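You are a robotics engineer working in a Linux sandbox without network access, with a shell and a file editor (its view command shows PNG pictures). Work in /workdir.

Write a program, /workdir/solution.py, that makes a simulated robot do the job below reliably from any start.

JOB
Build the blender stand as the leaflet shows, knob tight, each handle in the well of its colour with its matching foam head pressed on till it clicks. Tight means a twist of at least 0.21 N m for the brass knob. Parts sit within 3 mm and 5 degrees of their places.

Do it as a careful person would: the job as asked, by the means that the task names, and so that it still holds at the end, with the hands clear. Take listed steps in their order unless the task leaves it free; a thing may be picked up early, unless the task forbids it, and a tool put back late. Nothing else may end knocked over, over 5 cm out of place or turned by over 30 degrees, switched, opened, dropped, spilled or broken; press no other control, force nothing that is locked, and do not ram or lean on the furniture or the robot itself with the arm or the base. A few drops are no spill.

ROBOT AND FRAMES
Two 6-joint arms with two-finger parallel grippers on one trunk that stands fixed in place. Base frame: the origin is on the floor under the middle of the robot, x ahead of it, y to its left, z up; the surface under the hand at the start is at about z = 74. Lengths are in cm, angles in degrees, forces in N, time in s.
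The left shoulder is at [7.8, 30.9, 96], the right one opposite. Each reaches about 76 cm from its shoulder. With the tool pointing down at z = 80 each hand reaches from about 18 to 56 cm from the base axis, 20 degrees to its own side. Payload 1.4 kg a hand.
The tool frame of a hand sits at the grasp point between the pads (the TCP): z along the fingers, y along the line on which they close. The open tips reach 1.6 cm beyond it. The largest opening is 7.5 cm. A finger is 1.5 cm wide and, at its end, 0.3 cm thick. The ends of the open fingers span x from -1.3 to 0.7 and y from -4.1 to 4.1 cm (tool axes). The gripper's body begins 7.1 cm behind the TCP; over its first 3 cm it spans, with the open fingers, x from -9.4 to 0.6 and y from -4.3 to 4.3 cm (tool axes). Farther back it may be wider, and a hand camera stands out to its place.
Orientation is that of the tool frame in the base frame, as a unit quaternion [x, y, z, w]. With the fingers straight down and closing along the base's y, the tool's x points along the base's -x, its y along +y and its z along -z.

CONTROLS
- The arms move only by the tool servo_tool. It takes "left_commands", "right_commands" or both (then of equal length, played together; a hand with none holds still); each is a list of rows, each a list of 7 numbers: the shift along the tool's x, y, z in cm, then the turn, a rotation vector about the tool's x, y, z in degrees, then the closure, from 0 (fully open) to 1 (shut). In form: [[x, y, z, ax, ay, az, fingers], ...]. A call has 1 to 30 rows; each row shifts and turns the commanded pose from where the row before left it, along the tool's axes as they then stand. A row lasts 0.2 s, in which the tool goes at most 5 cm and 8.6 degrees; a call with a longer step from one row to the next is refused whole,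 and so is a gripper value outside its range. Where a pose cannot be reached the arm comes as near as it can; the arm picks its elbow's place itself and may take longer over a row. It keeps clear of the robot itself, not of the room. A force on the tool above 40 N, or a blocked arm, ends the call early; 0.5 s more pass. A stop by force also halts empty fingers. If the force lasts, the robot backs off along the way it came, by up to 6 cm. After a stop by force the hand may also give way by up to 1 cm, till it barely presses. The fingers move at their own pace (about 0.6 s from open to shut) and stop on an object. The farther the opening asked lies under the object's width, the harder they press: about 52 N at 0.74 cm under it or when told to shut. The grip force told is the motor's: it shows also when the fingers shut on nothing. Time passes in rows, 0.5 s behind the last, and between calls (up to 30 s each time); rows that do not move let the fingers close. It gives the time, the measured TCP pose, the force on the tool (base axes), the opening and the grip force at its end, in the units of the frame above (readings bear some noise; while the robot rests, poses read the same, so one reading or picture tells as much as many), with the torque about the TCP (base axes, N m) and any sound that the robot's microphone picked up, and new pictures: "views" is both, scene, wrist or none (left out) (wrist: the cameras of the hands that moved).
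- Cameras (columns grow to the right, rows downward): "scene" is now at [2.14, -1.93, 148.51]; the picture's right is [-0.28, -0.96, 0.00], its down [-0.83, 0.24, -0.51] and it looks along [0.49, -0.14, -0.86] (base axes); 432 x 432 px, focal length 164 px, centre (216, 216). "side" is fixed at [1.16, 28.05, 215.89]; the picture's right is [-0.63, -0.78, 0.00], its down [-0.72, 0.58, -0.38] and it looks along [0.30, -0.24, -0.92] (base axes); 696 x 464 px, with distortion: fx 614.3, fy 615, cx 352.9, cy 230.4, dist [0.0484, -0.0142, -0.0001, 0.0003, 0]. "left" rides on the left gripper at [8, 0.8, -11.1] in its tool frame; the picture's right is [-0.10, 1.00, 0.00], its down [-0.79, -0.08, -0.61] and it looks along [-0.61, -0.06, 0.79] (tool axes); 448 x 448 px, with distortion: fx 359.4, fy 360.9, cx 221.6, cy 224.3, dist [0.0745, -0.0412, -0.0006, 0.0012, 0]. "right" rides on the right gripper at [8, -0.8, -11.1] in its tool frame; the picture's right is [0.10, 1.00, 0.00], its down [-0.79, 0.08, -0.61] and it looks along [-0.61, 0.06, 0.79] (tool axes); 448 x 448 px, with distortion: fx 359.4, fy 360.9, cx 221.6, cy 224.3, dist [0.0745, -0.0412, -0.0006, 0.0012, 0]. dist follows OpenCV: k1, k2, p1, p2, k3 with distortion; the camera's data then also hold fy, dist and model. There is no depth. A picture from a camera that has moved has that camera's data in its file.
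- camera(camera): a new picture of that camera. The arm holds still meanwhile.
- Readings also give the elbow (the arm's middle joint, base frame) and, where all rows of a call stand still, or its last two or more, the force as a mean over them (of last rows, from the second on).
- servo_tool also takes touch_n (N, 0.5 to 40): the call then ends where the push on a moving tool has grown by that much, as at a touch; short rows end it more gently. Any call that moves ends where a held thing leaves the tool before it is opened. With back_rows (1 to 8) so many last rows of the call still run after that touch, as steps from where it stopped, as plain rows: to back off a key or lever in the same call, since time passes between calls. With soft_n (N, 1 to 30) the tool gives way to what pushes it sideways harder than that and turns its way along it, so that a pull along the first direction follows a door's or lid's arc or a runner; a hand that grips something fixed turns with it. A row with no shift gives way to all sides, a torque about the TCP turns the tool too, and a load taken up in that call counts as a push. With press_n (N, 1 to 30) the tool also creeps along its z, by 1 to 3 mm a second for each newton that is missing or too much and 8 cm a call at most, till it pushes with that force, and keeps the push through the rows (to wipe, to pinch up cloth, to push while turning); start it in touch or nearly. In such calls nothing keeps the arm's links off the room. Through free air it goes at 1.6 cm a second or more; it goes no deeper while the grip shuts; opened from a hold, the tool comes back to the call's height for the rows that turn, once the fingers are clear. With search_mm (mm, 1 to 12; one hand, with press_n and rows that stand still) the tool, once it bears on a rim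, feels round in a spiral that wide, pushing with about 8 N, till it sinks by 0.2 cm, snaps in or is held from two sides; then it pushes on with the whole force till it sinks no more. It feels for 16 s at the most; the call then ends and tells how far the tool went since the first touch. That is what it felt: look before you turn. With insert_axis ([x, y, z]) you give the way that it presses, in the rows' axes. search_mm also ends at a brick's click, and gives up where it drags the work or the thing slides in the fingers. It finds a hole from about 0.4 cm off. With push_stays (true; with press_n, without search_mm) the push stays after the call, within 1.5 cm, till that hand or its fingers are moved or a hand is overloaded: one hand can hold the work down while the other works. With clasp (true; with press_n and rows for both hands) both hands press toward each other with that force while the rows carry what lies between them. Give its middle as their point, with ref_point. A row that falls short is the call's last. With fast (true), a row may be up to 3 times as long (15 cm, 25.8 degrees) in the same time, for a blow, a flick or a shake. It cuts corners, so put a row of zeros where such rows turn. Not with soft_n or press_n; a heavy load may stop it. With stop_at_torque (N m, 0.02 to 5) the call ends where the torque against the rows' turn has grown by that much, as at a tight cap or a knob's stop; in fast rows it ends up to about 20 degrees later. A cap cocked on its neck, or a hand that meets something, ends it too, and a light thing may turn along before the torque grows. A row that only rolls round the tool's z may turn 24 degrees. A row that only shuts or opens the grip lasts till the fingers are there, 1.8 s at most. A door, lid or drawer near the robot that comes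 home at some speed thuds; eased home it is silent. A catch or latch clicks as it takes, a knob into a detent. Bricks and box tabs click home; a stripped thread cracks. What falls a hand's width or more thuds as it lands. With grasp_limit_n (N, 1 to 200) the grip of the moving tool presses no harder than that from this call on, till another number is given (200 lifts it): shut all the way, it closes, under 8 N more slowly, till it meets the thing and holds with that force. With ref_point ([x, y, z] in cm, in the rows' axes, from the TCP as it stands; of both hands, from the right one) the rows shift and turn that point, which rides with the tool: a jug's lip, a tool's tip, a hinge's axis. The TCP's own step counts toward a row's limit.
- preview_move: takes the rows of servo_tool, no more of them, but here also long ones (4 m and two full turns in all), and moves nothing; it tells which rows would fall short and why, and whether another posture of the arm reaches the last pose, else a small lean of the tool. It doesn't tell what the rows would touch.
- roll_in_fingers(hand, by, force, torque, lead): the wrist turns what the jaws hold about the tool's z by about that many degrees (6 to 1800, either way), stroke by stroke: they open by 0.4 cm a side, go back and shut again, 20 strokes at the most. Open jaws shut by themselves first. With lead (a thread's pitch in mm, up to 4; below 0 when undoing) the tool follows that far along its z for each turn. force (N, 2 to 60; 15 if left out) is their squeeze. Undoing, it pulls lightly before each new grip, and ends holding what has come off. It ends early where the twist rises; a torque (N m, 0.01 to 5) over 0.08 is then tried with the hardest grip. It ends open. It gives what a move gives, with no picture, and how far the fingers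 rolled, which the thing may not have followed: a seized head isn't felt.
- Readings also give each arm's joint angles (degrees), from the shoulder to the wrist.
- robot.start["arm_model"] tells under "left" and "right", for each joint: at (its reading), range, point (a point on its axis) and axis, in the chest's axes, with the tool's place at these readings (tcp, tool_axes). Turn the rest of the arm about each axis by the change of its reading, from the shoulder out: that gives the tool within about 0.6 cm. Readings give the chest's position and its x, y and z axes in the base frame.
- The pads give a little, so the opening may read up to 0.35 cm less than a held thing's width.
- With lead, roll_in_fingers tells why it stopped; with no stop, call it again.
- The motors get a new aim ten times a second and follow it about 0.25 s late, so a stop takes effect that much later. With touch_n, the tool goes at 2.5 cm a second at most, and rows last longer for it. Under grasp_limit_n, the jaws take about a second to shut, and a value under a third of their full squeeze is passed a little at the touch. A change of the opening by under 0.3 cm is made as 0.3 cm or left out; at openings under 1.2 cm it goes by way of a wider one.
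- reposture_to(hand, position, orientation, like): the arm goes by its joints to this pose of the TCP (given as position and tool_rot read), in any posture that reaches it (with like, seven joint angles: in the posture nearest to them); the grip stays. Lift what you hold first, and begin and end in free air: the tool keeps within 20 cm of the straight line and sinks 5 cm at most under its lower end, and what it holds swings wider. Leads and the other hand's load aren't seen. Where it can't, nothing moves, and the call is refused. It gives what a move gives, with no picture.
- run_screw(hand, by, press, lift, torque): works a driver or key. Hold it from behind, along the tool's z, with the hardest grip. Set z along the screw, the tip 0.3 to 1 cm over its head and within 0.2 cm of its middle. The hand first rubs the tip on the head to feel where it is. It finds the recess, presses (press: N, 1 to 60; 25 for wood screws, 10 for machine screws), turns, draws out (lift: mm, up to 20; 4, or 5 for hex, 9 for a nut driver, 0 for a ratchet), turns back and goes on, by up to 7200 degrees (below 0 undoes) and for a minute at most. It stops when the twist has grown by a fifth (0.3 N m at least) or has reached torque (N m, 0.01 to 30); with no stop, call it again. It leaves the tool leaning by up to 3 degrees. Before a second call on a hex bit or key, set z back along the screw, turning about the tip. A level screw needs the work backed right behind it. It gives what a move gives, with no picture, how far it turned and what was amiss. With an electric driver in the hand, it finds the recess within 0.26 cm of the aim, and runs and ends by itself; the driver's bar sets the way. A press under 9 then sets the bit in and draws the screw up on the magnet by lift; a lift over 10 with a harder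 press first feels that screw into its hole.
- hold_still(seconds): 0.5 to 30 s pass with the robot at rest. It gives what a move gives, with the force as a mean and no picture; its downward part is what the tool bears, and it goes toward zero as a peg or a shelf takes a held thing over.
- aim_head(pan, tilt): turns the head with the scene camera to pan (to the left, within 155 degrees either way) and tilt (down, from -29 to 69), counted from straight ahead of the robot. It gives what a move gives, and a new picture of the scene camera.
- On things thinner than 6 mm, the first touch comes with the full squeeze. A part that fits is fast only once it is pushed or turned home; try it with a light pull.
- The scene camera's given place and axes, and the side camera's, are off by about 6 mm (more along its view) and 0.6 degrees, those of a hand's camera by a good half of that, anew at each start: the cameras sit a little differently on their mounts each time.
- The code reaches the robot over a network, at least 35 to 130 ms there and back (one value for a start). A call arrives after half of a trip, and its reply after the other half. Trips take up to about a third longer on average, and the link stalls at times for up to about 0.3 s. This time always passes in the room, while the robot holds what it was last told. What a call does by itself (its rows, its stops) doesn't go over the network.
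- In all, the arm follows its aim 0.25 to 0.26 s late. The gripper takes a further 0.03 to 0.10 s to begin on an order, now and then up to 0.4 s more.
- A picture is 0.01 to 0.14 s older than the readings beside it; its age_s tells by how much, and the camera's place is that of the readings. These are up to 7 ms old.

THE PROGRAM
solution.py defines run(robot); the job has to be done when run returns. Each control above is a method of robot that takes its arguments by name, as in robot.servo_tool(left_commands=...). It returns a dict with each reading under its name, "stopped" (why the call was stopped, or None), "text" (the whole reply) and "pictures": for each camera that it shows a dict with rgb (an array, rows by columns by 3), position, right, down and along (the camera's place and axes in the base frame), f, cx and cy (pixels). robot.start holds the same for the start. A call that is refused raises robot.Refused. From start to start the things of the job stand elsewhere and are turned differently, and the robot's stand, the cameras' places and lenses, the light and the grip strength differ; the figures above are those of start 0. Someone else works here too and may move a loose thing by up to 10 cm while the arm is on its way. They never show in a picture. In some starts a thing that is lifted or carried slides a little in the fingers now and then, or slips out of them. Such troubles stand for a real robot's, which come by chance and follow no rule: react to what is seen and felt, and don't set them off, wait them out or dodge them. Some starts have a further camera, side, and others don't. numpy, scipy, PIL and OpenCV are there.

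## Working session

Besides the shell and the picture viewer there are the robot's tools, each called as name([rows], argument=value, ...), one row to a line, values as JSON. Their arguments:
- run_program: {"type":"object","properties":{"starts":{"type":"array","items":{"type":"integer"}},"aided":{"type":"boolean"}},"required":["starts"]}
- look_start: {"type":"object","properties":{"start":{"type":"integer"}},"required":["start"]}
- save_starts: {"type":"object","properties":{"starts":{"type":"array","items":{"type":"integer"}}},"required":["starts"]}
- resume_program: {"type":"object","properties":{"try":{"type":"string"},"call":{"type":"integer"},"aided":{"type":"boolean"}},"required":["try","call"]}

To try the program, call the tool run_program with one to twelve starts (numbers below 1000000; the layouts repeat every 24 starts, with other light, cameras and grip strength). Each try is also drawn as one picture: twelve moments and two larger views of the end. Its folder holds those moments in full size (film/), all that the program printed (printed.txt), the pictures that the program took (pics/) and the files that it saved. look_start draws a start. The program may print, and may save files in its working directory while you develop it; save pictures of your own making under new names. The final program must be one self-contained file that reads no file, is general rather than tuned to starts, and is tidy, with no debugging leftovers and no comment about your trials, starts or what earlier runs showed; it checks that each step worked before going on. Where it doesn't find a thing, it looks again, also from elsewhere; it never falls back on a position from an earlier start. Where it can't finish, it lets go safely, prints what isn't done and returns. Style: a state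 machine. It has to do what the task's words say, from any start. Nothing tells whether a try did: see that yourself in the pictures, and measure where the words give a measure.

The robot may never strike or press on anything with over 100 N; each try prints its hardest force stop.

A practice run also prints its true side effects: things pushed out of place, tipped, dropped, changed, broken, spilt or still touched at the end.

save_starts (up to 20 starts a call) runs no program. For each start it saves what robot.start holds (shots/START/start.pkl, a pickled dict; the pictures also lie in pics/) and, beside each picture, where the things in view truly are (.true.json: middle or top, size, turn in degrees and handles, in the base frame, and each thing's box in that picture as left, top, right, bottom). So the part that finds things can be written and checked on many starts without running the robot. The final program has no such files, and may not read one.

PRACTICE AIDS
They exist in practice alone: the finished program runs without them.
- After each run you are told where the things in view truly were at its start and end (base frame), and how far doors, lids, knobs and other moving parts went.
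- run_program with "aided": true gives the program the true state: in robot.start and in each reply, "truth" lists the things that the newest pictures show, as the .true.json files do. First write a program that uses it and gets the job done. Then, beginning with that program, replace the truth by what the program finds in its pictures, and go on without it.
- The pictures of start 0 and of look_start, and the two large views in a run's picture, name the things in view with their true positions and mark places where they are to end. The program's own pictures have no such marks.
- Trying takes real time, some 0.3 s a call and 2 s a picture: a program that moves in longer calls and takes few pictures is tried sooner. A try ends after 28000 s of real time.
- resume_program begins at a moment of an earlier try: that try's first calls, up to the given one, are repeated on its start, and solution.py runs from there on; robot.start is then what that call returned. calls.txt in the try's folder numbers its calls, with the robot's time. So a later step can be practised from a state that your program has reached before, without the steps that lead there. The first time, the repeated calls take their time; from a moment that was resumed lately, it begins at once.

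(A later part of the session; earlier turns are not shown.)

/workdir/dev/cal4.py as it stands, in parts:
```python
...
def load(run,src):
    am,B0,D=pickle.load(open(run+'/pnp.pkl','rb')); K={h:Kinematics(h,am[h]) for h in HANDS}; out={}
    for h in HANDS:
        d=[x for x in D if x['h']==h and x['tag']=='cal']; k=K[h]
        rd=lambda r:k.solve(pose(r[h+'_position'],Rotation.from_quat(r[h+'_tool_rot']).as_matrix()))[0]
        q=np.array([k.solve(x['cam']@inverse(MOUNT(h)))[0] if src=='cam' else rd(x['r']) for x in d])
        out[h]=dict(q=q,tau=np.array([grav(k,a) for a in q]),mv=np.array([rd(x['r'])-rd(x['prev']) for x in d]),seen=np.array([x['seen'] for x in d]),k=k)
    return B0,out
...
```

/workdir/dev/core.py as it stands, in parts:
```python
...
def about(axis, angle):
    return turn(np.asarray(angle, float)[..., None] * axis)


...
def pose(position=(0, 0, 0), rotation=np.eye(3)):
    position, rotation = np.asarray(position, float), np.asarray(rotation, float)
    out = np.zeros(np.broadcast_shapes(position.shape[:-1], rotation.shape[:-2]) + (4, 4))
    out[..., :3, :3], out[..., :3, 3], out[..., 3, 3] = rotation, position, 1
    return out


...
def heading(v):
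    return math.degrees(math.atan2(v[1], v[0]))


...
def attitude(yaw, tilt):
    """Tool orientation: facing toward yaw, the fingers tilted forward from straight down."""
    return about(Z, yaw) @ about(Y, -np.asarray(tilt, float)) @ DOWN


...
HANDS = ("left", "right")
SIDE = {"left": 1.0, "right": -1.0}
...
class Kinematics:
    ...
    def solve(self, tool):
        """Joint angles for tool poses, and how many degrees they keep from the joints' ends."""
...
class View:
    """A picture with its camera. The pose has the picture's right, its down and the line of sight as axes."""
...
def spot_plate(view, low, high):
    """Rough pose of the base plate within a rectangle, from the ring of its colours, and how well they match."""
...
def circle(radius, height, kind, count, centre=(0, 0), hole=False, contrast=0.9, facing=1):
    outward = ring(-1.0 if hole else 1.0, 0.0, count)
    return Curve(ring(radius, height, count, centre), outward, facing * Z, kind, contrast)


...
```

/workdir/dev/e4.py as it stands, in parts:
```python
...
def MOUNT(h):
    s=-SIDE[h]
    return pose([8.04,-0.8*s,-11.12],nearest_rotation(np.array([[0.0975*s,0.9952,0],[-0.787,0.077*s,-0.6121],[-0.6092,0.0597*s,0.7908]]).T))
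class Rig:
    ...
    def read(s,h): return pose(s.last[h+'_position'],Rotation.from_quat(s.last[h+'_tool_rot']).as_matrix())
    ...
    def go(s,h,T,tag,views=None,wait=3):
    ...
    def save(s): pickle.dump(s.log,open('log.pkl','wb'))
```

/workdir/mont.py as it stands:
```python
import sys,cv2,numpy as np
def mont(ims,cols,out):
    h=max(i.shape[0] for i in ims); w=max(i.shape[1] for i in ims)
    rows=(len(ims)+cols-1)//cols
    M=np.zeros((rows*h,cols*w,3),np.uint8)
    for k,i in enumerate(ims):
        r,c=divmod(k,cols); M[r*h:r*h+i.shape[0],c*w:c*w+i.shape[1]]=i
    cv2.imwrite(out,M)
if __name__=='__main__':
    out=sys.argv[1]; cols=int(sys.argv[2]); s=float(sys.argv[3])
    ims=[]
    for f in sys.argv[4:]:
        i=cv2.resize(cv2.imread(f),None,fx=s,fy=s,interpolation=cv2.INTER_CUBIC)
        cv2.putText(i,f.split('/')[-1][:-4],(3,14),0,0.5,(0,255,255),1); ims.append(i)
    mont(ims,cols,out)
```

```bash
cd /workdir
ls shots/0 shots/0/pics; python3 - <<'E'
import json,glob,pickle,numpy as np
P=pickle.load(open('dev/plates.pkl','rb'))
print(open(glob.glob('shots/0/pics/*scene.true.json')[0]).read()[:900])
for s in range(24):
    D={}
    for f in glob.glob('shots/%d/pics/*.true.json'%s):
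        j=json.load(open(f))
        for t in (j if isinstance(j,list) else j['things']): D[t['name']]=t
    b=np.round(P[s][:2,3],0)
    print(s,b,*['%s %s'%(n.split()[1],np.round(np.array(D[n]['middle'])-[*b,0],1).tolist()) if n in D else '-' for n in ('thick spacer','holed disc','slim sleeve','brass knob')])
E
```

```text
shots/0:
pics
start.pkl

shots/0/pics:
000_left.json
000_left.png
000_left.true.json
000_right.json
000_right.png
000_right.true.json
000_scene.json
000_scene.png
000_scene.true.json
000_side.json
000_side.png
000_side.true.json
{"time_s": 0.0, "things": [{"name": "thick spacer", "centre": [58.0, 12.4, 76.5], "size": [2.8, 2.8, 3.4], "yaw": -167.0, "tilt": 0, "foot_top_z": [74.8, 78.2], "box": [159, 200, 166, 208]}, {"name": "holed disc", "centre": [53.6, -33.3, 76.0], "size": [15.0, 15.0, 2.4], "yaw": -173.0, "tilt": 0, "foot_top_z": [74.8, 77.2], "box": [234, 188, 254, 205]}, {"name": "slim sleeve", "centre": [62.0, 22.0, 75.1], "size": [2.2, 2.2, 4.0], "yaw": 93.0, "tilt": 90, "foot_top_z": [73.6, 76.6]}, {"name": "red blender handle", "centre": [44.9, 9.5, 79.0], "size": [2.6, 2.5, 8.5], "yaw": -31.0, "tilt": 0, "foot_top_z": [74.8, 83.3], "box": [166, 215, 174, 226]}, {"name": "orange blender handle", "centre": [46.1, 16.8, 79.0], "size": [2.6, 2.5, 8.5], "yaw": 43.0, "tilt": 0, "foot_top_z": [74.8, 83.3], "box": [150, 216, 159, 227]}, {"name": "yellow blender handle", "centre": [33.4, 6.9, 79.0], "size": [Traceback (most recent call last):
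  File "<stdin>", line 10, in <module>
KeyError: 'middle'
```

```bash
cd /workdir; cat > dev/truth.py <<'E'
import json,glob,pickle,numpy as np
PL=pickle.load(open('/workdir/dev/plates.pkl','rb'))
def truth(s):
    D={}
    for f in sorted(glob.glob('/workdir/shots/%d/pics/*.true.json'%(s%24))):
        for t in json.load(open(f))['things']: D[t['name']]=t
    return D
E
python3 - <<'E'
import sys; sys.path.insert(0,'dev')
from truth import *
allp=[]
for s in range(24):
    D=truth(s); b=np.round(PL[s][:2,3],0)
    print(s,b,*['%s %s/%d'%(n.split()[1],np.round(np.array(D[n]['centre'])-[*b,0],1).tolist(),D[n]['tilt']) if n in D else '-' for n in ('thick spacer','holed disc','slim sleeve','brass knob')])
    allp+=[(np.array(t['centre'])-[*b,0],n,s) for n,t in D.items()]
print([(np.round(p,0).tolist(),n.split()[-1],s) for p,n,s in allp if p[0]>11.5])
import cv2
im=np.full((700,1100,3),255,np.uint8)
for p,n,s in allp:
    c={'handle':(255,0,0),'head':(0,0,255),'disc':(0,160,0)}.get(n.split()[-1],(0,0,0))
    cv2.circle(im,(int(550-p[1]*10),int(300-p[0]*10)),4,c,-1)
cv2.circle(im,(550,300),95,(0,0,0),1); cv2.rectangle(im,(240,185),(860,520),(0,0,0),1)
cv2.imwrite('v/a.png',im)
E
```

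```text
0 [47. -7.] spacer [11.0, 19.4, 76.5]/0 disc [6.6, -26.3, 76.0]/0 sleeve [15.0, 29.0, 75.1]/90 knob [6.0, 15.0, 75.8]/0
1 [56. -7.] spacer [3.5, 26.1, 76.5]/0 disc [3.5, -23.5, 76.0]/0 sleeve [9.7, 23.1, 76.8]/0 knob [7.0, 15.0, 75.8]/0
2 [51. -2.] spacer [-2.0, 31.8, 76.5]/0 disc [3.5, -23.5, 76.0]/0 sleeve [-16.4, 36.5, 75.1]/90 knob [0.8, 15.2, 75.8]/0
3 [51. -7.] spacer [2.4, 27.2, 76.5]/0 disc [3.8, -34.1, 76.0]/6 sleeve [-19.2, 7.0, 76.8]/0 knob [-14.4, 9.1, 75.8]/0
4 [46. -7.] spacer [12.5, 25.7, 76.5]/0 disc [3.5, -23.5, 76.0]/0 sleeve [6.0, 30.5, 76.8]/0 knob [3.9, 12.7, 75.8]/0
5 [47. -7.] spacer [-1.3, 17.9, 76.5]/0 disc [0.4, -32.8, 76.0]/0 sleeve [5.0, 24.5, 76.8]/0 knob [6.0, 15.0, 75.8]/0
6 [57. -2.] spacer [0.9, 19.4, 76.5]/0 disc [4.9, -33.2, 76.0]/0 sleeve [-20.7, 33.0, 76.8]/0 knob [-17.3, 5.1, 75.8]/0
7 [45.  2.] spacer [11.0, 26.7, 76.5]/0 disc [4.5, -22.5, 76.0]/0 sleeve [5.3, 25.9, 76.8]/0 knob [8.0, 16.0, 75.8]/0
8 [61. -2.] spacer [12.4, 19.0, 76.5]/0 disc [8.3, -26.3, 76.0]/0 sleeve [1.9, 17.7, 76.8]/0 knob [7.0, 12.9, 75.8]/0
9 [51.  4.] spacer [10.9, 23.7, 76.5]/0 disc [3.1, -26.0, 76.0]/0 sleeve [-3.3, 25.2, 76.8]/0 knob [4.2, 13.2, 75.8]/0
10 [51.  9.] spacer [2.2, 17.4, 76.5]/0 disc [0.8, -20.7, 76.0]/0 sleeve [-20.2, 23.2, 76.8]/0 knob [2.4, 12.7, 75.8]/0
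11 [51. -3.] spacer [6.3, 32.8, 76.5]/0 disc [3.5, -22.5, 76.0]/0 sleeve [12.7, 12.7, 76.8]/0 knob [2.1, 16.0, 75.8]/0
12 [47.  3.] spacer [-0.1, 27.7, 76.5]/0 disc [4.1, -21.7, 76.0]/0 sleeve [-21.8, 12.7, 76.8]/0 knob [1.0, 12.4, 75.8]/0
13 [ 46. -12.] spacer [12.3, 27.2, 76.5]/0 disc [7.6, -18.8, 76.0]/0 sleeve [0.2, 29.4, 76.8]/0 knob [7.0, 15.0, 75.8]/0
14 [52. -1.] spacer [-10.3, 21.6, 76.5]/0 disc [4.8, -21.4, 76.0]/0 sleeve [14.2, 3.8, 75.1]/90 knob [1.4, 15.1, 75.8]/0
15 [56. -3.] spacer [0.2, 23.6, 76.5]/0 disc [3.5, -22.5, 76.0]/0 sleeve [12.3, 16.2, 76.8]/0 knob [7.0, 16.0, 75.8]/0
16 [61.  8.] spacer [-20.7, 16.5, 76.5]/0 disc [7.0, -28.4, 76.0]/0 sleeve [12.1, 15.3, 76.8]/0 knob [7.0, 15.0, 75.8]/0
17 [ 47. -12.] spacer [3.4, 25.2, 76.5]/0 disc [4.6, -34.2, 76.0]/6 sleeve [14.1, 14.9, 76.1]/51 knob [6.0, 15.0, 75.8]/0
18 [47. -1.] spacer [0.4, 15.9, 76.5]/0 disc [-0.6, -19.2, 76.0]/0 sleeve [11.0, 17.0, 76.8]/0 knob [4.8, 13.8, 75.8]/0
19 [51. -7.] spacer [1.0, 23.2, 76.5]/0 disc [3.5, -23.5, 76.0]/0 sleeve [12.4, 20.0, 76.8]/0 knob [7.0, 15.0, 75.8]/0
20 [51.  3.] spacer [8.8, 31.9, 76.5]/0 disc [3.5, -23.5, 76.0]/0 sleeve [9.4, 22.0, 76.8]/0 knob [3.8, 14.2, 75.8]/0
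21 [48. -7.] spacer [10.8, 6.5, 76.5]/0 disc [1.5, -23.5, 76.0]/0 sleeve [-22.6, 12.6, 76.8]/0 knob [-18.3, 3.3, 75.8]/0
22 [ 56. -12.] spacer [-19.0, 27.2, 76.5]/0 disc [4.7, -25.2, 76.0]/0 sleeve [1.4, 26.2, 76.8]/0 knob [7.0, 15.0, 75.8]/0
23 [47. -7.] spacer [4.1, 17.1, 76.5]/0 disc [2.5, -23.5, 76.0]/0 sleeve [11.2, 18.0, 76.8]/0 knob [-10.3, 15.2, 75.8]/0
[([15.0, 29.0, 75.0], 'sleeve', 0), ([14.0, 25.0, 78.0], 'handle', 1), ([12.0, 17.0, 79.0], 'handle', 3), ([12.0, 26.0, 76.0], 'spacer', 4), ([13.0, 10.0, 78.0], 'handle', 5), ([12.0, 19.0, 76.0], 'spacer', 8), ([12.0, 12.0, 79.0], 'handle', 9), ([13.0, 24.0, 79.0], 'handle', 10), ([13.0, 13.0, 77.0], 'sleeve', 11), ([17.0, -4.0, 75.0], 'head', 11), ([15.0, 18.0, 78.0], 'handle', 12), ([12.0, 27.0, 76.0], 'spacer', 13), ([14.0, 16.0, 78.0], 'handle', 13), ([14.0, 4.0, 75.0], 'sleeve', 14), ([13.0, 11.0, 78.0], 'handle', 14), ([12.0, 16.0, 77.0], 'sleeve', 15), ([12.0, 30.0, 79.0], 'handle', 15), ([12.0, 15.0, 77.0], 'sleeve', 16), ([14.0, 24.0, 78.0], 'handle', 16), ([13.0, -12.0, 76.0], 'head', 16), ([14.0, 15.0, 76.0], 'sleeve', 17), ([12.0, 20.0, 77.0], 'sleeve', 19), ([14.0, 18.0, 78.0], 'handle', 22), ([13.0, -1.0, 76.0], 'head', 22), ([13.0, 8.0, 78.0], 'handle', 23)]
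```

View /workdir/v/a.png

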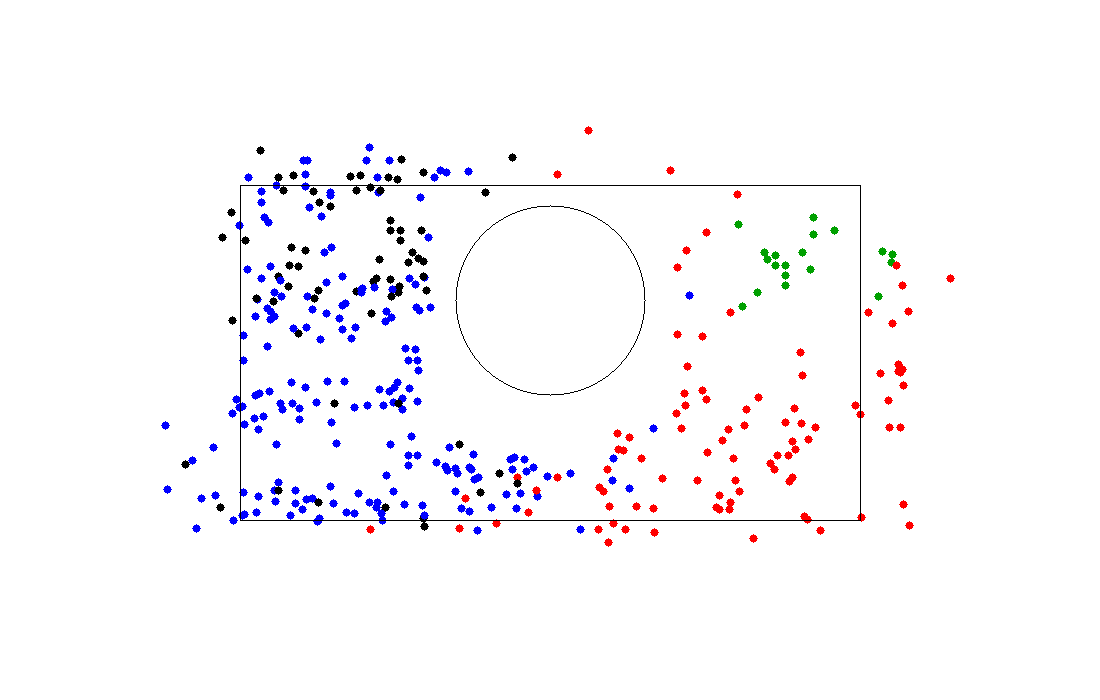

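```bash
cd /workdir; cat > dev/e7.py <<'E'
def run(robot):
    b=Rig(robot)
    try:
        park={h:pose([24,SIDE[h]*45,103],attitude(SIDE[h]*30,10)) for h in HANDS}
        for h in HANDS: b.go(h,park[h],'park',wait=0)
        r=robot.aim_head(pan=0,tilt=55); b.log.append(('scene',r))
        B,sc=spot_plate(View(r['pictures']['scene']),(25,-35),(75,35)); B=B[:3,3]
        def look(h,p,dist,yaw,slope,tag):
            k=b.K[h]; M=MOUNT(h)
            Y_,S_,D_=[a.ravel() for a in np.meshgrid(np.arange(-120,121,5.),np.arange(10,66,5.),dist+np.array([-4,0,4,8]))]
            R=attitude(Y_,S_-20); u=about(Y,-20)@Z
            T=pose(p-(R@(M[:3,3]+D_[:,None]*u)[...,None])[...,0],R)
            q,m=k.solve(T); cam=(T@M)[:,:3,3]
            ok=(m>8)&(T[:,2,3]>93)&(cam[:,2]>92)&(T[:,0,3]<B[0]+2)&(T[:,0,3]>20)&(cam[:,0]>14)
            c=((Y_-yaw)/20)**2+((S_-slope)/10)**2+((D_-dist)/4)**2+1e3*~ok
            i=c.argmin()
            if ok[i]: b.go(h,T[i],tag,'wrist',wait=2)
        for h in HANDS:
            s=SIDE[h]; y0=heading(B-b.K[h].root)
            for dx,dy in ((-15,32),(8,32),(8,14),(-15,11)):
                p=B+[dx,s*dy,0]; look(h,p,40,heading(p-b.K[h].root),25 if dx<0 else 35,'survey')
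            for dy,sl,d in ((0,25,30),(45,35,30),(35,60,32),(0,55,30),(-35,60,32),(-50,35,30)):
                look(h,B,d,y0+s*dy,sl,'cal')
            b.go(h,park[h],'park',wait=0)
    finally:
        b.save()
E
cat dev/core.py dev/e4.py dev/e7.py > solution.py
```

```text
(no output)
```

run_program(starts=[0,1,2,3,4,8,10,11,12,14,16,17])

```text
start 0: the program ran to its end; ended at 61 s after 25 calls; force stops 0; side effects: none; picture: runs/008_start0/film.png
truly, at the start (base frame, cm): thick spacer middle [58.0, 12.4, 76.5], turned -167.0 degrees; holed disc middle [53.6, -33.3, 76.0], turned -173.0 degrees; slim sleeve middle [62.0, 22.0, 75.1], turned 93.0 degrees; red blender handle middle [44.9, 9.5, 79.0], turned -31.0 degrees; orange blender handle middle [46.1, 16.8, 79.0], turned 43.0 degrees; yellow blender handle middle [33.4, 6.9, 79.0], turned -60.0 degrees; green blender handle middle [47.5, -20.9, 79.0], turned -90.0 degrees; teal blender handle middle [37.1, 24.4, 79.0], turned -38.0 degrees; blue blender handle middle [46.3, 5.0, 79.0], turned 1.0 degrees; purple blender handle middle [27.2, 16.8, 79.0], turned 7.0 degrees; pink blender handle middle [54.8, 21.2, 79.0], turned 71.0 degrees; brass knob middle [53.0, 8.0, 75.8], turned -90.0 degrees; red foam head middle [33.3, -14.9, 75.9], turned 134.0 degrees; orange foam head middle [25.4, -32.4, 75.9], turned 82.0 degrees; yellow foam head middle [24.1, 11.0, 75.6], turned 77.0 degrees; green foam head middle [52.0, -20.6, 75.9], turned -126.0 degrees
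truly, at the end (base frame, cm): thick spacer middle [58.0, 12.4, 76.5], turned -167.0 degrees; holed disc middle [53.6, -33.3, 76.0], turned -173.0 degrees; slim sleeve middle [62.0, 22.0, 75.1], turned 93.0 degrees; red blender handle middle [44.9, 9.5, 79.0], turned -31.0 degrees; orange blender handle middle [46.1, 16.8, 79.0], turned 43.0 degrees; yellow blender handle middle [33.4, 6.9, 79.0], turned -60.0 degrees; green blender handle middle [47.5, -20.9, 79.0], turned -90.0 degrees; teal blender handle middle [37.1, 24.4, 79.0], turned -38.0 degrees; blue blender handle middle [46.3, 5.0, 79.0], turned 1.0 degrees; purple blender handle middle [27.2, 16.8, 79.0], turned 7.0 degrees; pink blender handle middle [54.8, 21.2, 79.0], turned 71.0 degrees; brass knob middle [53.0, 8.0, 75.8], turned -90.0 degrees; red foam head middle [33.3, -14.9, 75.9], turned 134.0 degrees; orange foam head middle [25.4, -32.4, 75.9], turned 82.0 degrees; yellow foam head middle [24.1, 11.0, 75.6], turned 77.0 degrees; green foam head middle [52.0, -20.6, 75.9], turned -126.0 degrees

start 1: the program ran to its end; ended at 58 s after 25 calls; force stops 0; side effects: none; picture: runs/008_start1/film.png
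truly, at the start (base frame, cm): thick spacer middle [59.5, 19.1, 76.5], turned -87.0 degrees; holed disc middle [59.5, -30.5, 76.0], turned -90.0 degrees; slim sleeve middle [65.7, 16.1, 76.8], turned 81.0 degrees; red blender handle middle [70.0, 17.7, 78.2], turned 7.0 degrees; orange blender handle middle [36.8, 23.7, 79.0], turned 54.0 degrees; yellow blender handle middle [58.3, 5.6, 79.0], turned -91.0 degrees; green blender handle middle [36.9, 2.5, 79.0], turned -41.0 degrees; teal blender handle middle [45.7, 18.8, 79.0], turned -41.0 degrees; blue blender handle middle [38.9, -4.6, 79.0], turned 153.0 degrees; purple blender handle middle [47.1, 10.1, 79.0], turned 36.0 degrees; pink blender handle middle [64.2, 21.6, 79.0], turned 135.0 degrees; brass knob middle [63.0, 8.0, 75.8], turned -90.0 degrees; red foam head middle [39.1, -12.7, 75.9], turned 176.0 degrees; orange foam head middle [58.2, -47.0, 75.4], turned 177.0 degrees; yellow foam head middle [37.9, -30.9, 75.9], turned -137.0 degrees; green foam head middle [35.1, -24.9, 75.9], turned -53.0 degrees
truly, at the end (base frame, cm): thick spacer middle [59.5, 19.1, 76.5], turned -87.0 degrees; holed disc middle [59.5, -30.5, 76.0], turned -90.0 degrees; slim sleeve middle [65.7, 16.1, 76.8], turned 81.0 degrees; red blender handle middle [70.0, 17.7, 78.2], turned 7.0 degrees; orange blender handle middle [36.8, 23.7, 79.0], turned 54.0 degrees; yellow blender handle middle [58.3, 5.6, 79.0], turned -91.0 degrees; green blender handle middle [36.9, 2.5, 79.0], turned -41.0 degrees; teal blender handle middle [45.7, 18.8, 79.0], turned -41.0 degrees; blue blender handle middle [38.9, -4.6, 79.0], turned 153.0 degrees; purple blender handle middle [47.1, 10.1, 79.0], turned 36.0 degrees; pink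 blender handle middle [64.2, 21.6, 79.0], turned 135.0 degrees; brass knob middle [63.0, 8.0, 75.8], turned -90.0 degrees; red foam head middle [39.1, -12.7, 75.9], turned 176.0 degrees; orange foam head middle [58.2, -47.0, 75.4], turned 177.0 degrees; yellow foam head middle [37.9, -30.9, 75.9], turned -137.0 degrees; green foam head middle [35.1, -24.9, 75.9], turned -53.0 degrees

start 2: the program ran to its end; ended at 61 s after 25 calls; force stops 0; side effects: none; picture: runs/008_start2/film.png
truly, at the start (base frame, cm): thick spacer middle [49.0, 29.8, 76.5], turned -143.0 degrees; holed disc middle [54.5, -25.5, 76.0], turned -90.0 degrees; slim sleeve middle [34.6, 34.5, 75.1], turned -7.0 degrees; red blender handle middle [30.6, 12.6, 79.0], turned 78.0 degrees; orange blender handle middle [32.8, 25.2, 79.0], turned 47.0 degrees; yellow blender handle middle [34.8, 9.4, 79.0], turned -171.0 degrees; green blender handle middle [61.7, 15.2, 79.0], turned 175.0 degrees; teal blender handle middle [40.7, 25.0, 79.0], turned 3.0 degrees; blue blender handle middle [42.2, 12.1, 79.0], turned 82.0 degrees; purple blender handle middle [42.9, 18.6, 79.0], turned -39.0 degrees; pink blender handle middle [51.4, 22.3, 79.0], turned 42.0 degrees; brass knob middle [51.8, 13.2, 75.8], turned -107.0 degrees; red foam head middle [54.3, -14.7, 75.9], turned -22.0 degrees; orange foam head middle [52.5, -37.2, 75.6], turned 114.0 degrees; yellow foam head middle [30.1, -18.9, 75.9], turned -166.0 degrees; green foam head middle [44.6, -36.8, 75.7], turned 99.0 degrees
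truly, at the end (base frame, cm): thick spacer middle [49.0, 29.8, 76.5], turned -143.0 degrees; holed disc middle [54.5, -25.5, 76.0], turned -90.0 degrees; slim sleeve middle [34.6, 34.5, 75.1], turned -7.0 degrees; red blender handle middle [30.6, 12.6, 79.0], turned 78.0 degrees; orange blender handle middle [32.8, 25.2, 79.0], turned 47.0 degrees; yellow blender handle middle [34.8, 9.4, 79.0], turned -171.0 degrees; green blender handle middle [61.7, 15.2, 79.0], turned 175.0 degrees; teal blender handle middle [40.7, 25.0, 79.0], turned 3.0 degrees; blue blender handle middle [42.2, 12.1, 79.0], turned 82.0 degrees; purple blender handle middle [42.9, 18.6, 79.0], turned -39.0 degrees; pink blender handle middle [51.4, 22.3, 79.0], turned 42.0 degrees; brass knob middle [51.8, 13.2, 75.8], turned -107.0 degrees; red foam head middle [54.3, -14.7, 75.9], turned -22.0 degrees; orange foam head middle [52.5, -37.2, 75.6], turned 114.0 degrees; yellow foam head middle [30.1, -18.9, 75.9], turned -166.0 degrees; green foam head middle [44.6, -36.8, 75.7], turned 99.0 degrees

start 3: the program ran to its end; ended at 60 s after 25 calls; force stops 0; side effects: none; picture: runs/008_start3/film.png
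truly, at the start (base frame, cm): thick spacer middle [53.4, 20.2, 76.5], turned 153.0 degrees; holed disc middle [54.8, -41.1, 76.0], turned -176.0 degrees; slim sleeve middle [31.8, 0.0, 76.8], turned -103.0 degrees; red blender handle middle [36.3, 26.7, 79.0], turned 131.0 degrees; orange blender handle middle [31.4, -5.7, 79.0], turned 161.0 degrees; yellow blender handle middle [40.8, 8.7, 79.0], turned 110.0 degrees; green blender handle middle [63.3, 10.3, 79.0], turned -4.0 degrees; teal blender handle middle [31.9, 8.7, 79.0], turned -177.0 degrees; blue blender handle middle [49.3, 8.9, 79.0], turned 39.0 degrees; purple blender handle middle [42.8, 18.9, 79.0], turned 87.0 degrees; pink blender handle middle [48.1, 13.8, 79.0], turned 16.0 degrees; brass knob middle [36.6, 2.1, 75.8], turned 75.0 degrees; red foam head middle [57.7, -22.6, 75.9], turned 8.0 degrees; orange foam head middle [40.5, -37.5, 75.9], turned -90.0 degrees; yellow foam head middle [38.5, -26.4, 75.9], turned 173.0 degrees; green foam head middle [42.0, -22.2, 75.9], turned 1.0 degrees
truly, at the end (base frame, cm): thick spacer middle [53.4, 20.2, 76.5], turned 153.0 degrees; holed disc middle [54.8, -41.1, 76.0], turned -176.0 degrees; slim sleeve middle [31.8, 0.0, 76.8], turned -103.0 degrees; red blender handle middle [36.3, 26.7, 79.0], turned 131.0 degrees; orange blender handle middle [31.4, -5.7, 79.0], turned 161.0 degrees; yellow blender handle middle [40.8, 8.7, 79.0], turned 110.0 degrees; green blender handle middle [63.3, 10.3, 79.0], turned -4.0 degrees; teal blender handle middle [31.9, 8.7, 79.0], turned -177.0 degrees; blue blender handle middle [49.3, 8.9, 79.0], turned 39.0 degrees; purple blender handle middle [42.8, 18.9, 79.0], turned 87.0 degrees; pink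 blender handle middle [48.1, 13.8, 79.0], turned 16.0 degrees; brass knob middle [36.6, 2.1, 75.8], turned 75.0 degrees; red foam head middle [57.7, -22.6, 75.9], turned 8.0 degrees; orange foam head middle [40.5, -37.5, 75.9], turned -90.0 degrees; yellow foam head middle [38.5, -26.4, 75.9], turned 173.0 degrees; green foam head middle [42.0, -22.2, 75.9], turned 1.0 degrees

start 4: the program ran to its end; ended at 60 s after 25 calls; force stops 0; side effects: none; picture: runs/008_start4/film.png
truly, at the start (base frame, cm): thick spacer middle [58.5, 18.7, 76.5], turned -147.0 degrees; holed disc middle [49.5, -30.5, 76.0], turned -90.0 degrees; slim sleeve middle [52.0, 23.5, 76.8], turned -166.0 degrees; red blender handle middle [24.0, 16.2, 78.2], turned 155.0 degrees; orange blender handle middle [42.2, 12.9, 79.0], turned 18.0 degrees; yellow blender handle middle [30.5, 7.2, 79.0], turned -90.0 degrees; green blender handle middle [35.3, 12.6, 79.0], turned 99.0 degrees; teal blender handle middle [27.1, 31.3, 75.1], turned -13.0 degrees; blue blender handle middle [37.8, 8.3, 79.0], turned 96.0 degrees; purple blender handle middle [25.3, 10.4, 79.0], turned -48.0 degrees; pink blender handle middle [40.0, 23.7, 79.0], turned -90.0 degrees; brass knob middle [49.9, 5.7, 75.8], turned -74.0 degrees; red foam head middle [38.7, -40.0, 75.9], turned 60.0 degrees; orange foam head middle [26.5, -23.9, 75.9], turned -85.0 degrees; yellow foam head middle [38.5, -32.2, 75.9], turned 63.0 degrees; green foam head middle [42.6, -19.7, 75.9], turned 29.0 degrees
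truly, at the end (base frame, cm): thick spacer middle [58.5, 18.7, 76.5], turned -147.0 degrees; holed disc middle [49.5, -30.5, 76.0], turned -90.0 degrees; slim sleeve middle [52.0, 23.5, 76.8], turned -166.0 degrees; red blender handle middle [24.0, 16.2, 78.2], turned 155.0 degrees; orange blender handle middle [42.2, 12.9, 79.0], turned 18.0 degrees; yellow blender handle middle [30.5, 7.2, 79.0], turned -90.0 degrees; green blender handle middle [35.3, 12.6, 79.0], turned 99.0 degrees; teal blender handle middle [27.1, 31.3, 75.1], turned -13.0 degrees; blue blender handle middle [37.8, 8.3, 79.0], turned 96.0 degrees; purple blender handle middle [25.3, 10.4, 79.0], turned -48.0 degrees; pink blender handle middle [40.0, 23.7, 79.0], turned -90.0 degrees; brass knob middle [49.9, 5.7, 75.8], turned -74.0 degrees; red foam head middle [38.7, -40.0, 75.9], turned 60.0 degrees; orange foam head middle [26.5, -23.9, 75.9], turned -85.0 degrees; yellow foam head middle [38.5, -32.2, 75.9], turned 63.0 degrees; green foam head middle [42.6, -19.7, 75.9], turned 29.0 degrees

start 8: the program ran to its end; ended at 57 s after 25 calls; force stops 0; side effects: none; picture: runs/008_start8/film.png
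truly, at the start (base frame, cm): thick spacer middle [73.4, 17.0, 76.5], turned -78.0 degrees; holed disc middle [69.3, -28.3, 76.0], turned 0.0 degrees; slim sleeve middle [62.9, 15.7, 76.8], turned -177.0 degrees; red blender handle middle [42.0, 25.6, 79.0], turned 67.0 degrees; orange blender handle middle [41.7, 17.2, 79.0], turned 92.0 degrees; yellow blender handle middle [52.3, 13.6, 79.0], turned -6.0 degrees; green blender handle middle [48.8, 19.9, 79.0], turned 150.0 degrees; teal blender handle middle [50.3, 29.1, 79.0], turned 64.0 degrees; blue blender handle middle [43.7, 7.3, 79.0], turned 132.0 degrees; purple blender handle middle [43.0, -8.2, 79.0], turned -121.0 degrees; pink blender handle middle [72.5, 25.4, 79.0], turned -87.0 degrees; brass knob middle [68.0, 10.9, 75.8], turned 73.0 degrees; red foam head middle [43.3, 1.3, 75.9], turned -3.0 degrees; orange foam head middle [46.1, -26.5, 75.9], turned 18.0 degrees; yellow foam head middle [57.4, -17.2, 75.9], turned 99.0 degrees; green foam head middle [55.8, -27.0, 75.9], turned -99.0 degrees
truly, at the end (base frame, cm): thick spacer middle [73.4, 17.0, 76.5], turned -78.0 degrees; holed disc middle [69.3, -28.3, 76.0], turned 0.0 degrees; slim sleeve middle [62.9, 15.7, 76.8], turned -177.0 degrees; red blender handle middle [42.0, 25.6, 79.0], turned 67.0 degrees; orange blender handle middle [41.7, 17.2, 79.0], turned 92.0 degrees; yellow blender handle middle [52.3, 13.6, 79.0], turned -6.0 degrees; green blender handle middle [48.8, 19.9, 79.0], turned 150.0 degrees; teal blender handle middle [50.3, 29.1, 79.0], turned 64.0 degrees; blue blender handle middle [43.7, 7.3, 79.0], turned 132.0 degrees; purple blender handle middle [43.0, -8.2, 79.0], turned -121.0 degrees; pink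 blender handle middle [72.5, 25.4, 79.0], turned -87.0 degrees; brass knob middle [68.0, 10.9, 75.8], turned 73.0 degrees; red foam head middle [43.3, 1.3, 75.9], turned -3.0 degrees; orange foam head middle [46.1, -26.5, 75.9], turned 18.0 degrees; yellow foam head middle [57.4, -17.2, 75.9], turned 99.0 degrees; green foam head middle [55.8, -27.0, 75.9], turned -99.0 degrees

start 10: the program ran to its end; ended at 59 s after 25 calls; force stops 0; side effects: none; picture: runs/008_start10/film.png
truly, at the start (base frame, cm): thick spacer middle [53.2, 26.4, 76.5], turned -90.0 degrees; holed disc middle [51.8, -11.7, 76.0], turned 89.0 degrees; slim sleeve middle [30.8, 32.2, 76.8], turned 44.0 degrees; red blender handle middle [38.5, 47.5, 75.1], turned 60.0 degrees; orange blender handle middle [63.6, 33.5, 79.0], turned -116.0 degrees; yellow blender handle middle [35.5, 22.3, 79.0], turned -90.0 degrees; green blender handle middle [61.2, 22.0, 79.0], turned 102.0 degrees; teal blender handle middle [53.2, 37.9, 79.0], turned 34.0 degrees; blue blender handle middle [45.0, 22.3, 79.0], turned -90.0 degrees; purple blender handle middle [33.4, 9.3, 79.0], turned 109.0 degrees; pink blender handle middle [47.5, 39.7, 79.0], turned -56.0 degrees; brass knob middle [53.4, 21.7, 75.8], turned -1.0 degrees; red foam head middle [31.2, 17.5, 75.9], turned 164.0 degrees; orange foam head middle [36.1, 2.2, 75.9], turned -12.0 degrees; yellow foam head middle [38.7, -16.1, 75.9], turned 143.0 degrees; green foam head middle [49.8, -22.8, 75.9], turned -136.0 degrees
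truly, at the end (base frame, cm): thick spacer middle [53.2, 26.4, 76.5], turned -90.0 degrees; holed disc middle [51.8, -11.7, 76.0], turned 89.0 degrees; slim sleeve middle [30.8, 32.2, 76.8], turned 44.0 degrees; red blender handle middle [38.5, 47.5, 75.1], turned 60.0 degrees; orange blender handle middle [63.6, 33.5, 79.0], turned -116.0 degrees; yellow blender handle middle [35.5, 22.3, 79.0], turned -90.0 degrees; green blender handle middle [61.2, 22.0, 79.0], turned 102.0 degrees; teal blender handle middle [53.2, 37.9, 79.0], turned 34.0 degrees; blue blender handle middle [45.0, 22.3, 79.0], turned -90.0 degrees; purple blender handle middle [33.4, 9.3, 79.0], turned 109.0 degrees; pink blender handle middle [47.5, 39.7, 79.0], turned -56.0 degrees; brass knob middle [53.4, 21.7, 75.8], turned -1.0 degrees; red foam head middle [31.2, 17.5, 75.9], turned 164.0 degrees; orange foam head middle [36.1, 2.2, 75.9], turned -12.0 degrees; yellow foam head middle [38.7, -16.1, 75.9], turned 143.0 degrees; green foam head middle [49.8, -22.8, 75.9], turned -136.0 degrees

start 11: the program ran to its end; ended at 61 s after 25 calls; force stops 0; side effects: none; picture: runs/008_start11/film.png
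truly, at the start (base frame, cm): thick spacer middle [57.3, 29.8, 76.5], turned -84.0 degrees; holed disc middle [54.5, -25.5, 76.0], turned -90.0 degrees; slim sleeve middle [63.7, 9.7, 76.8], turned 17.0 degrees; red blender handle middle [32.0, 22.5, 79.0], turned 110.0 degrees; orange blender handle middle [49.4, 24.6, 79.0], turned 28.0 degrees; yellow blender handle middle [41.9, 13.1, 79.0], turned -100.0 degrees; green blender handle middle [29.0, 28.7, 78.2], turned -61.0 degrees; teal blender handle middle [59.4, 19.9, 79.0], turned -99.0 degrees; blue blender handle middle [34.0, 7.3, 79.0], turned -90.0 degrees; purple blender handle middle [52.8, 19.4, 79.0], turned -45.0 degrees; pink blender handle middle [30.3, 2.9, 79.0], turned -124.0 degrees; brass knob middle [53.1, 13.0, 75.8], turned 38.0 degrees; red foam head middle [39.7, -15.6, 75.9], turned -114.0 degrees; orange foam head middle [48.7, -37.2, 75.6], turned -78.0 degrees; yellow foam head middle [68.0, -6.8, 75.2], turned -74.0 degrees; green foam head middle [38.1, -20.8, 75.9], turned -109.0 degrees
truly, at the end (base frame, cm): thick spacer middle [57.3, 29.8, 76.5], turned -84.0 degrees; holed disc middle [54.5, -25.5, 76.0], turned -90.0 degrees; slim sleeve middle [63.7, 9.7, 76.8], turned 17.0 degrees; red blender handle middle [32.0, 22.5, 79.0], turned 110.0 degrees; orange blender handle middle [49.4, 24.6, 79.0], turned 28.0 degrees; yellow blender handle middle [41.9, 13.1, 79.0], turned -100.0 degrees; green blender handle middle [29.0, 28.7, 78.2], turned -61.0 degrees; teal blender handle middle [59.4, 19.9, 79.0], turned -99.0 degrees; blue blender handle middle [34.0, 7.3, 79.0], turned -90.0 degrees; purple blender handle middle [52.8, 19.4, 79.0], turned -45.0 degrees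; pink blender handle middle [30.3, 2.9, 79.0], turned -124.0 degrees; brass knob middle [53.1, 13.0, 75.8], turned 38.0 degrees; red foam head middle [39.7, -15.6, 75.9], turned -114.0 degrees; orange foam head middle [48.7, -37.2, 75.6], turned -78.0 degrees; yellow foam head middle [68.0, -6.8, 75.2], turned -74.0 degrees; green foam head middle [38.1, -20.8, 75.9], turned -109.0 degrees

start 12: the program ran to its end; ended at 59 s after 25 calls; force stops 0; side effects: none; picture: runs/008_start12/film.png
truly, at the start (base frame, cm): thick spacer middle [46.9, 30.7, 76.5], turned 61.0 degrees; holed disc middle [51.1, -18.7, 76.0], turned -43.0 degrees; slim sleeve middle [25.2, 15.7, 76.8], turned -142.0 degrees; red blender handle middle [35.7, 34.8, 79.0], turned -46.0 degrees; orange blender handle middle [58.4, 27.5, 79.0], turned -140.0 degrees; yellow blender handle middle [53.3, 15.2, 79.0], turned -93.0 degrees; green blender handle middle [62.3, 21.1, 77.5], turned 126.0 degrees; teal blender handle middle [51.8, 25.6, 79.0], turned 15.0 degrees; blue blender handle middle [30.3, 4.7, 79.0], turned 49.0 degrees; purple blender handle middle [25.7, 22.6, 79.0], turned 147.0 degrees; pink blender handle middle [25.8, 32.4, 79.0], turned -121.0 degrees; brass knob middle [48.0, 15.4, 75.8], turned -170.0 degrees; red foam head middle [29.2, -8.2, 75.9], turned 1.0 degrees; orange foam head middle [34.3, -32.0, 75.6], turned -56.0 degrees; yellow foam head middle [36.2, -21.4, 75.9], turned 94.0 degrees; green foam head middle [30.7, -19.0, 75.9], turned -116.0 degrees
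truly, at the end (base frame, cm): thick spacer middle [46.9, 30.7, 76.5], turned 61.0 degrees; holed disc middle [51.1, -18.7, 76.0], turned -43.0 degrees; slim sleeve middle [25.2, 15.7, 76.8], turned -142.0 degrees; red blender handle middle [35.7, 34.8, 79.0], turned -46.0 degrees; orange blender handle middle [58.4, 27.5, 79.0], turned -140.0 degrees; yellow blender handle middle [53.3, 15.2, 79.0], turned -93.0 degrees; green blender handle middle [62.3, 21.1, 77.5], turned 126.0 degrees; teal blender handle middle [51.8, 25.6, 79.0], turned 15.0 degrees; blue blender handle middle [30.3, 4.7, 79.0], turned 49.0 degrees; purple blender handle middle [25.7, 22.6, 79.0], turned 147.0 degrees; pink blender handle middle [25.8, 32.4, 79.0], turned -121.0 degrees; brass knob middle [48.0, 15.4, 75.8], turned -170.0 degrees; red foam head middle [29.2, -8.2, 75.9], turned 1.0 degrees; orange foam head middle [34.3, -32.0, 75.6], turned -56.0 degrees; yellow foam head middle [36.2, -21.4, 75.9], turned 94.0 degrees; green foam head middle [30.7, -19.0, 75.9], turned -116.0 degrees

start 14: the program ran to its end; ended at 59 s after 25 calls; force stops 0; side effects: none; picture: runs/008_start14/film.png
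truly, at the start (base frame, cm): thick spacer middle [41.7, 20.6, 76.5], turned -33.0 degrees; holed disc middle [56.8, -22.4, 76.0], turned -74.0 degrees; slim sleeve middle [66.2, 2.8, 75.1], turned -76.0 degrees; red blender handle middle [52.4, 25.9, 79.0], turned -9.0 degrees; orange blender handle middle [30.8, 19.4, 79.0], turned -72.0 degrees; yellow blender handle middle [35.1, 6.9, 79.0], turned -48.0 degrees; green blender handle middle [41.4, 29.8, 79.0], turned 27.0 degrees; teal blender handle middle [64.9, 10.0, 78.2], turned -55.0 degrees; blue blender handle middle [47.1, 12.5, 79.0], turned 64.0 degrees; purple blender handle middle [47.4, 27.3, 79.0], turned 139.0 degrees; pink blender handle middle [51.5, 19.8, 79.0], turned 66.0 degrees; brass knob middle [53.4, 14.1, 75.8], turned -158.0 degrees; red foam head middle [33.3, -5.9, 75.9], turned -96.0 degrees; orange foam head middle [50.9, -36.8, 75.7], turned 178.0 degrees; yellow foam head middle [55.5, -35.6, 75.9], turned 136.0 degrees; green foam head middle [36.2, -19.3, 75.9], turned -176.0 degrees
truly, at the end (base frame, cm): thick spacer middle [41.7, 20.6, 76.5], turned -33.0 degrees; holed disc middle [56.8, -22.4, 76.0], turned -74.0 degrees; slim sleeve middle [66.2, 2.8, 75.1], turned -76.0 degrees; red blender handle middle [52.4, 25.9, 79.0], turned -9.0 degrees; orange blender handle middle [30.8, 19.4, 79.0], turned -72.0 degrees; yellow blender handle middle [35.1, 6.9, 79.0], turned -48.0 degrees; green blender handle middle [41.4, 29.8, 79.0], turned 27.0 degrees; teal blender handle middle [64.9, 10.0, 78.2], turned -55.0 degrees; blue blender handle middle [47.1, 12.5, 79.0], turned 64.0 degrees; purple blender handle middle [47.4, 27.3, 79.0], turned 139.0 degrees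; pink blender handle middle [51.5, 19.8, 79.0], turned 66.0 degrees; brass knob middle [53.4, 14.1, 75.8], turned -158.0 degrees; red foam head middle [33.3, -5.9, 75.9], turned -96.0 degrees; orange foam head middle [50.9, -36.8, 75.7], turned 178.0 degrees; yellow foam head middle [55.5, -35.6, 75.9], turned 136.0 degrees; green foam head middle [36.2, -19.3, 75.9], turned -176.0 degrees

start 16: the program ran to its end; ended at 58 s after 25 calls; force stops 0; side effects: none; picture: runs/008_start16/film.png
truly, at the start (base frame, cm): thick spacer middle [40.3, 24.5, 76.5], turned -46.0 degrees; holed disc middle [68.0, -20.4, 76.0], turned -80.0 degrees; slim sleeve middle [73.1, 23.3, 76.8], turned -176.0 degrees; red blender handle middle [75.0, 32.3, 78.2], turned 166.0 degrees; orange blender handle middle [41.6, 12.4, 79.0], turned 102.0 degrees; yellow blender handle middle [62.6, 21.5, 79.0], turned 26.0 degrees; green blender handle middle [45.2, 1.7, 79.0], turned 69.0 degrees; teal blender handle middle [70.3, 32.1, 79.0], turned 117.0 degrees; blue blender handle middle [44.2, 17.5, 79.0], turned 171.0 degrees; purple blender handle middle [50.8, 31.4, 79.0], turned 7.0 degrees; pink blender handle middle [59.9, 36.0, 79.0], turned 155.0 degrees; brass knob middle [68.0, 23.0, 75.8], turned -90.0 degrees; red foam head middle [40.4, 2.1, 75.9], turned 81.0 degrees; orange foam head middle [73.9, -4.0, 75.9], turned 92.0 degrees; yellow foam head middle [51.7, -5.4, 75.9], turned -126.0 degrees; green foam head middle [50.1, -11.6, 75.9], turned -38.0 degrees
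truly, at the end (base frame, cm): thick spacer middle [40.3, 24.5, 76.5], turned -46.0 degrees; holed disc middle [68.0, -20.4, 76.0], turned -80.0 degrees; slim sleeve middle [73.1, 23.3, 76.8], turned -176.0 degrees; red blender handle middle [75.0, 32.3, 78.2], turned 166.0 degrees; orange blender handle middle [41.6, 12.4, 79.0], turned 102.0 degrees; yellow blender handle middle [62.6, 21.5, 79.0], turned 26.0 degrees; green blender handle middle [45.2, 1.7, 79.0], turned 69.0 degrees; teal blender handle middle [70.3, 32.1, 79.0], turned 117.0 degrees; blue blender handle middle [44.2, 17.5, 79.0], turned 171.0 degrees; purple blender handle middle [50.8, 31.4, 79.0], turned 7.0 degrees; pink blender handle middle [59.9, 36.0, 79.0], turned 155.0 degrees; brass knob middle [68.0, 23.0, 75.8], turned -90.0 degrees; red foam head middle [40.4, 2.1, 75.9], turned 81.0 degrees; orange foam head middle [73.9, -4.0, 75.9], turned 92.0 degrees; yellow foam head middle [51.7, -5.4, 75.9], turned -126.0 degrees; green foam head middle [50.1, -11.6, 75.9], turned -38.0 degrees

start 17: the program ran to its end; ended at 59 s after 25 calls; force stops 0; side effects: none; picture: runs/008_start17/film.png
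truly, at the start (base frame, cm): thick spacer middle [50.4, 13.2, 76.5], turned -156.0 degrees; holed disc middle [51.6, -46.2, 76.0], turned 92.0 degrees; slim sleeve middle [61.1, 2.9, 76.1], turned -160.0 degrees; red blender handle middle [25.5, 0.6, 79.0], turned -53.0 degrees; orange blender handle middle [57.9, 16.9, 79.0], turned -151.0 degrees; yellow blender handle middle [30.5, 2.2, 79.0], turned -90.0 degrees; green blender handle middle [26.2, -8.6, 79.0], turned 12.0 degrees; teal blender handle middle [37.5, 17.5, 79.0], turned 44.0 degrees; blue blender handle middle [29.7, -14.0, 79.0], turned 11.0 degrees; purple blender handle middle [47.8, 6.9, 79.0], turned -118.0 degrees; pink blender handle middle [45.4, 17.5, 79.0], turned 70.0 degrees; brass knob middle [53.0, 3.0, 75.8], turned -90.0 degrees; red foam head middle [31.5, -35.8, 75.9], turned 17.0 degrees; orange foam head middle [40.1, -47.2, 75.6], turned 105.0 degrees; yellow foam head middle [57.6, -30.7, 75.9], turned 175.0 degrees; green foam head middle [45.8, -30.0, 75.9], turned 134.0 degrees
truly, at the end (base frame, cm): thick spacer middle [50.4, 13.2, 76.5], turned -156.0 degrees; holed disc middle [51.6, -46.2, 76.0], turned 92.0 degrees; slim sleeve middle [61.1, 2.9, 76.1], turned -160.0 degrees; red blender handle middle [25.5, 0.6, 79.0], turned -53.0 degrees; orange blender handle middle [57.9, 16.9, 79.0], turned -151.0 degrees; yellow blender handle middle [30.5, 2.2, 79.0], turned -90.0 degrees; green blender handle middle [26.2, -8.6, 79.0], turned 12.0 degrees; teal blender handle middle [37.5, 17.5, 79.0], turned 44.0 degrees; blue blender handle middle [29.7, -14.0, 79.0], turned 11.0 degrees; purple blender handle middle [47.8, 6.9, 79.0], turned -118.0 degrees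; pink blender handle middle [45.4, 17.5, 79.0], turned 70.0 degrees; brass knob middle [53.0, 3.0, 75.8], turned -90.0 degrees; red foam head middle [31.5, -35.8, 75.9], turned 17.0 degrees; orange foam head middle [40.1, -47.2, 75.6], turned 105.0 degrees; yellow foam head middle [57.6, -30.7, 75.9], turned 175.0 degrees; green foam head middle [45.8, -30.0, 75.9], turned 134.0 degrees
```

```bash
cd /workdir; ls runs; du -sh runs; df -h . | tail -1
```

```text
003_start0
004_start0
005_start0
006_start13
006_start22
006_start8
007_start0
008_start0
008_start1
008_start10
008_start11
008_start12
008_start14
008_start16
008_start17
008_start2
008_start3
008_start4
008_start8
581M	runs
/dev/vda        252G  2.0G   80G   3% /
```

```bash
cd /workdir; cat > dev/t.py <<'E'
import sys,pickle; sys.path.insert(0,'dev'); sys.path.insert(0,'.')
from core import *
from mont import mont
L=pickle.load(open('runs/008_start%s/log.pkl'%sys.argv[1],'rb'))
ims=[r['pictures'][r['hand']]['rgb'][...,::-1] for t,r in L if t in sys.argv[2:]]
mont(ims,4,'v/a.png')
E
python3 dev/t.py 12 survey; cp v/a.png v/b.png;  python3 dev/t.py 17 survey
```

```text
(no output)
```

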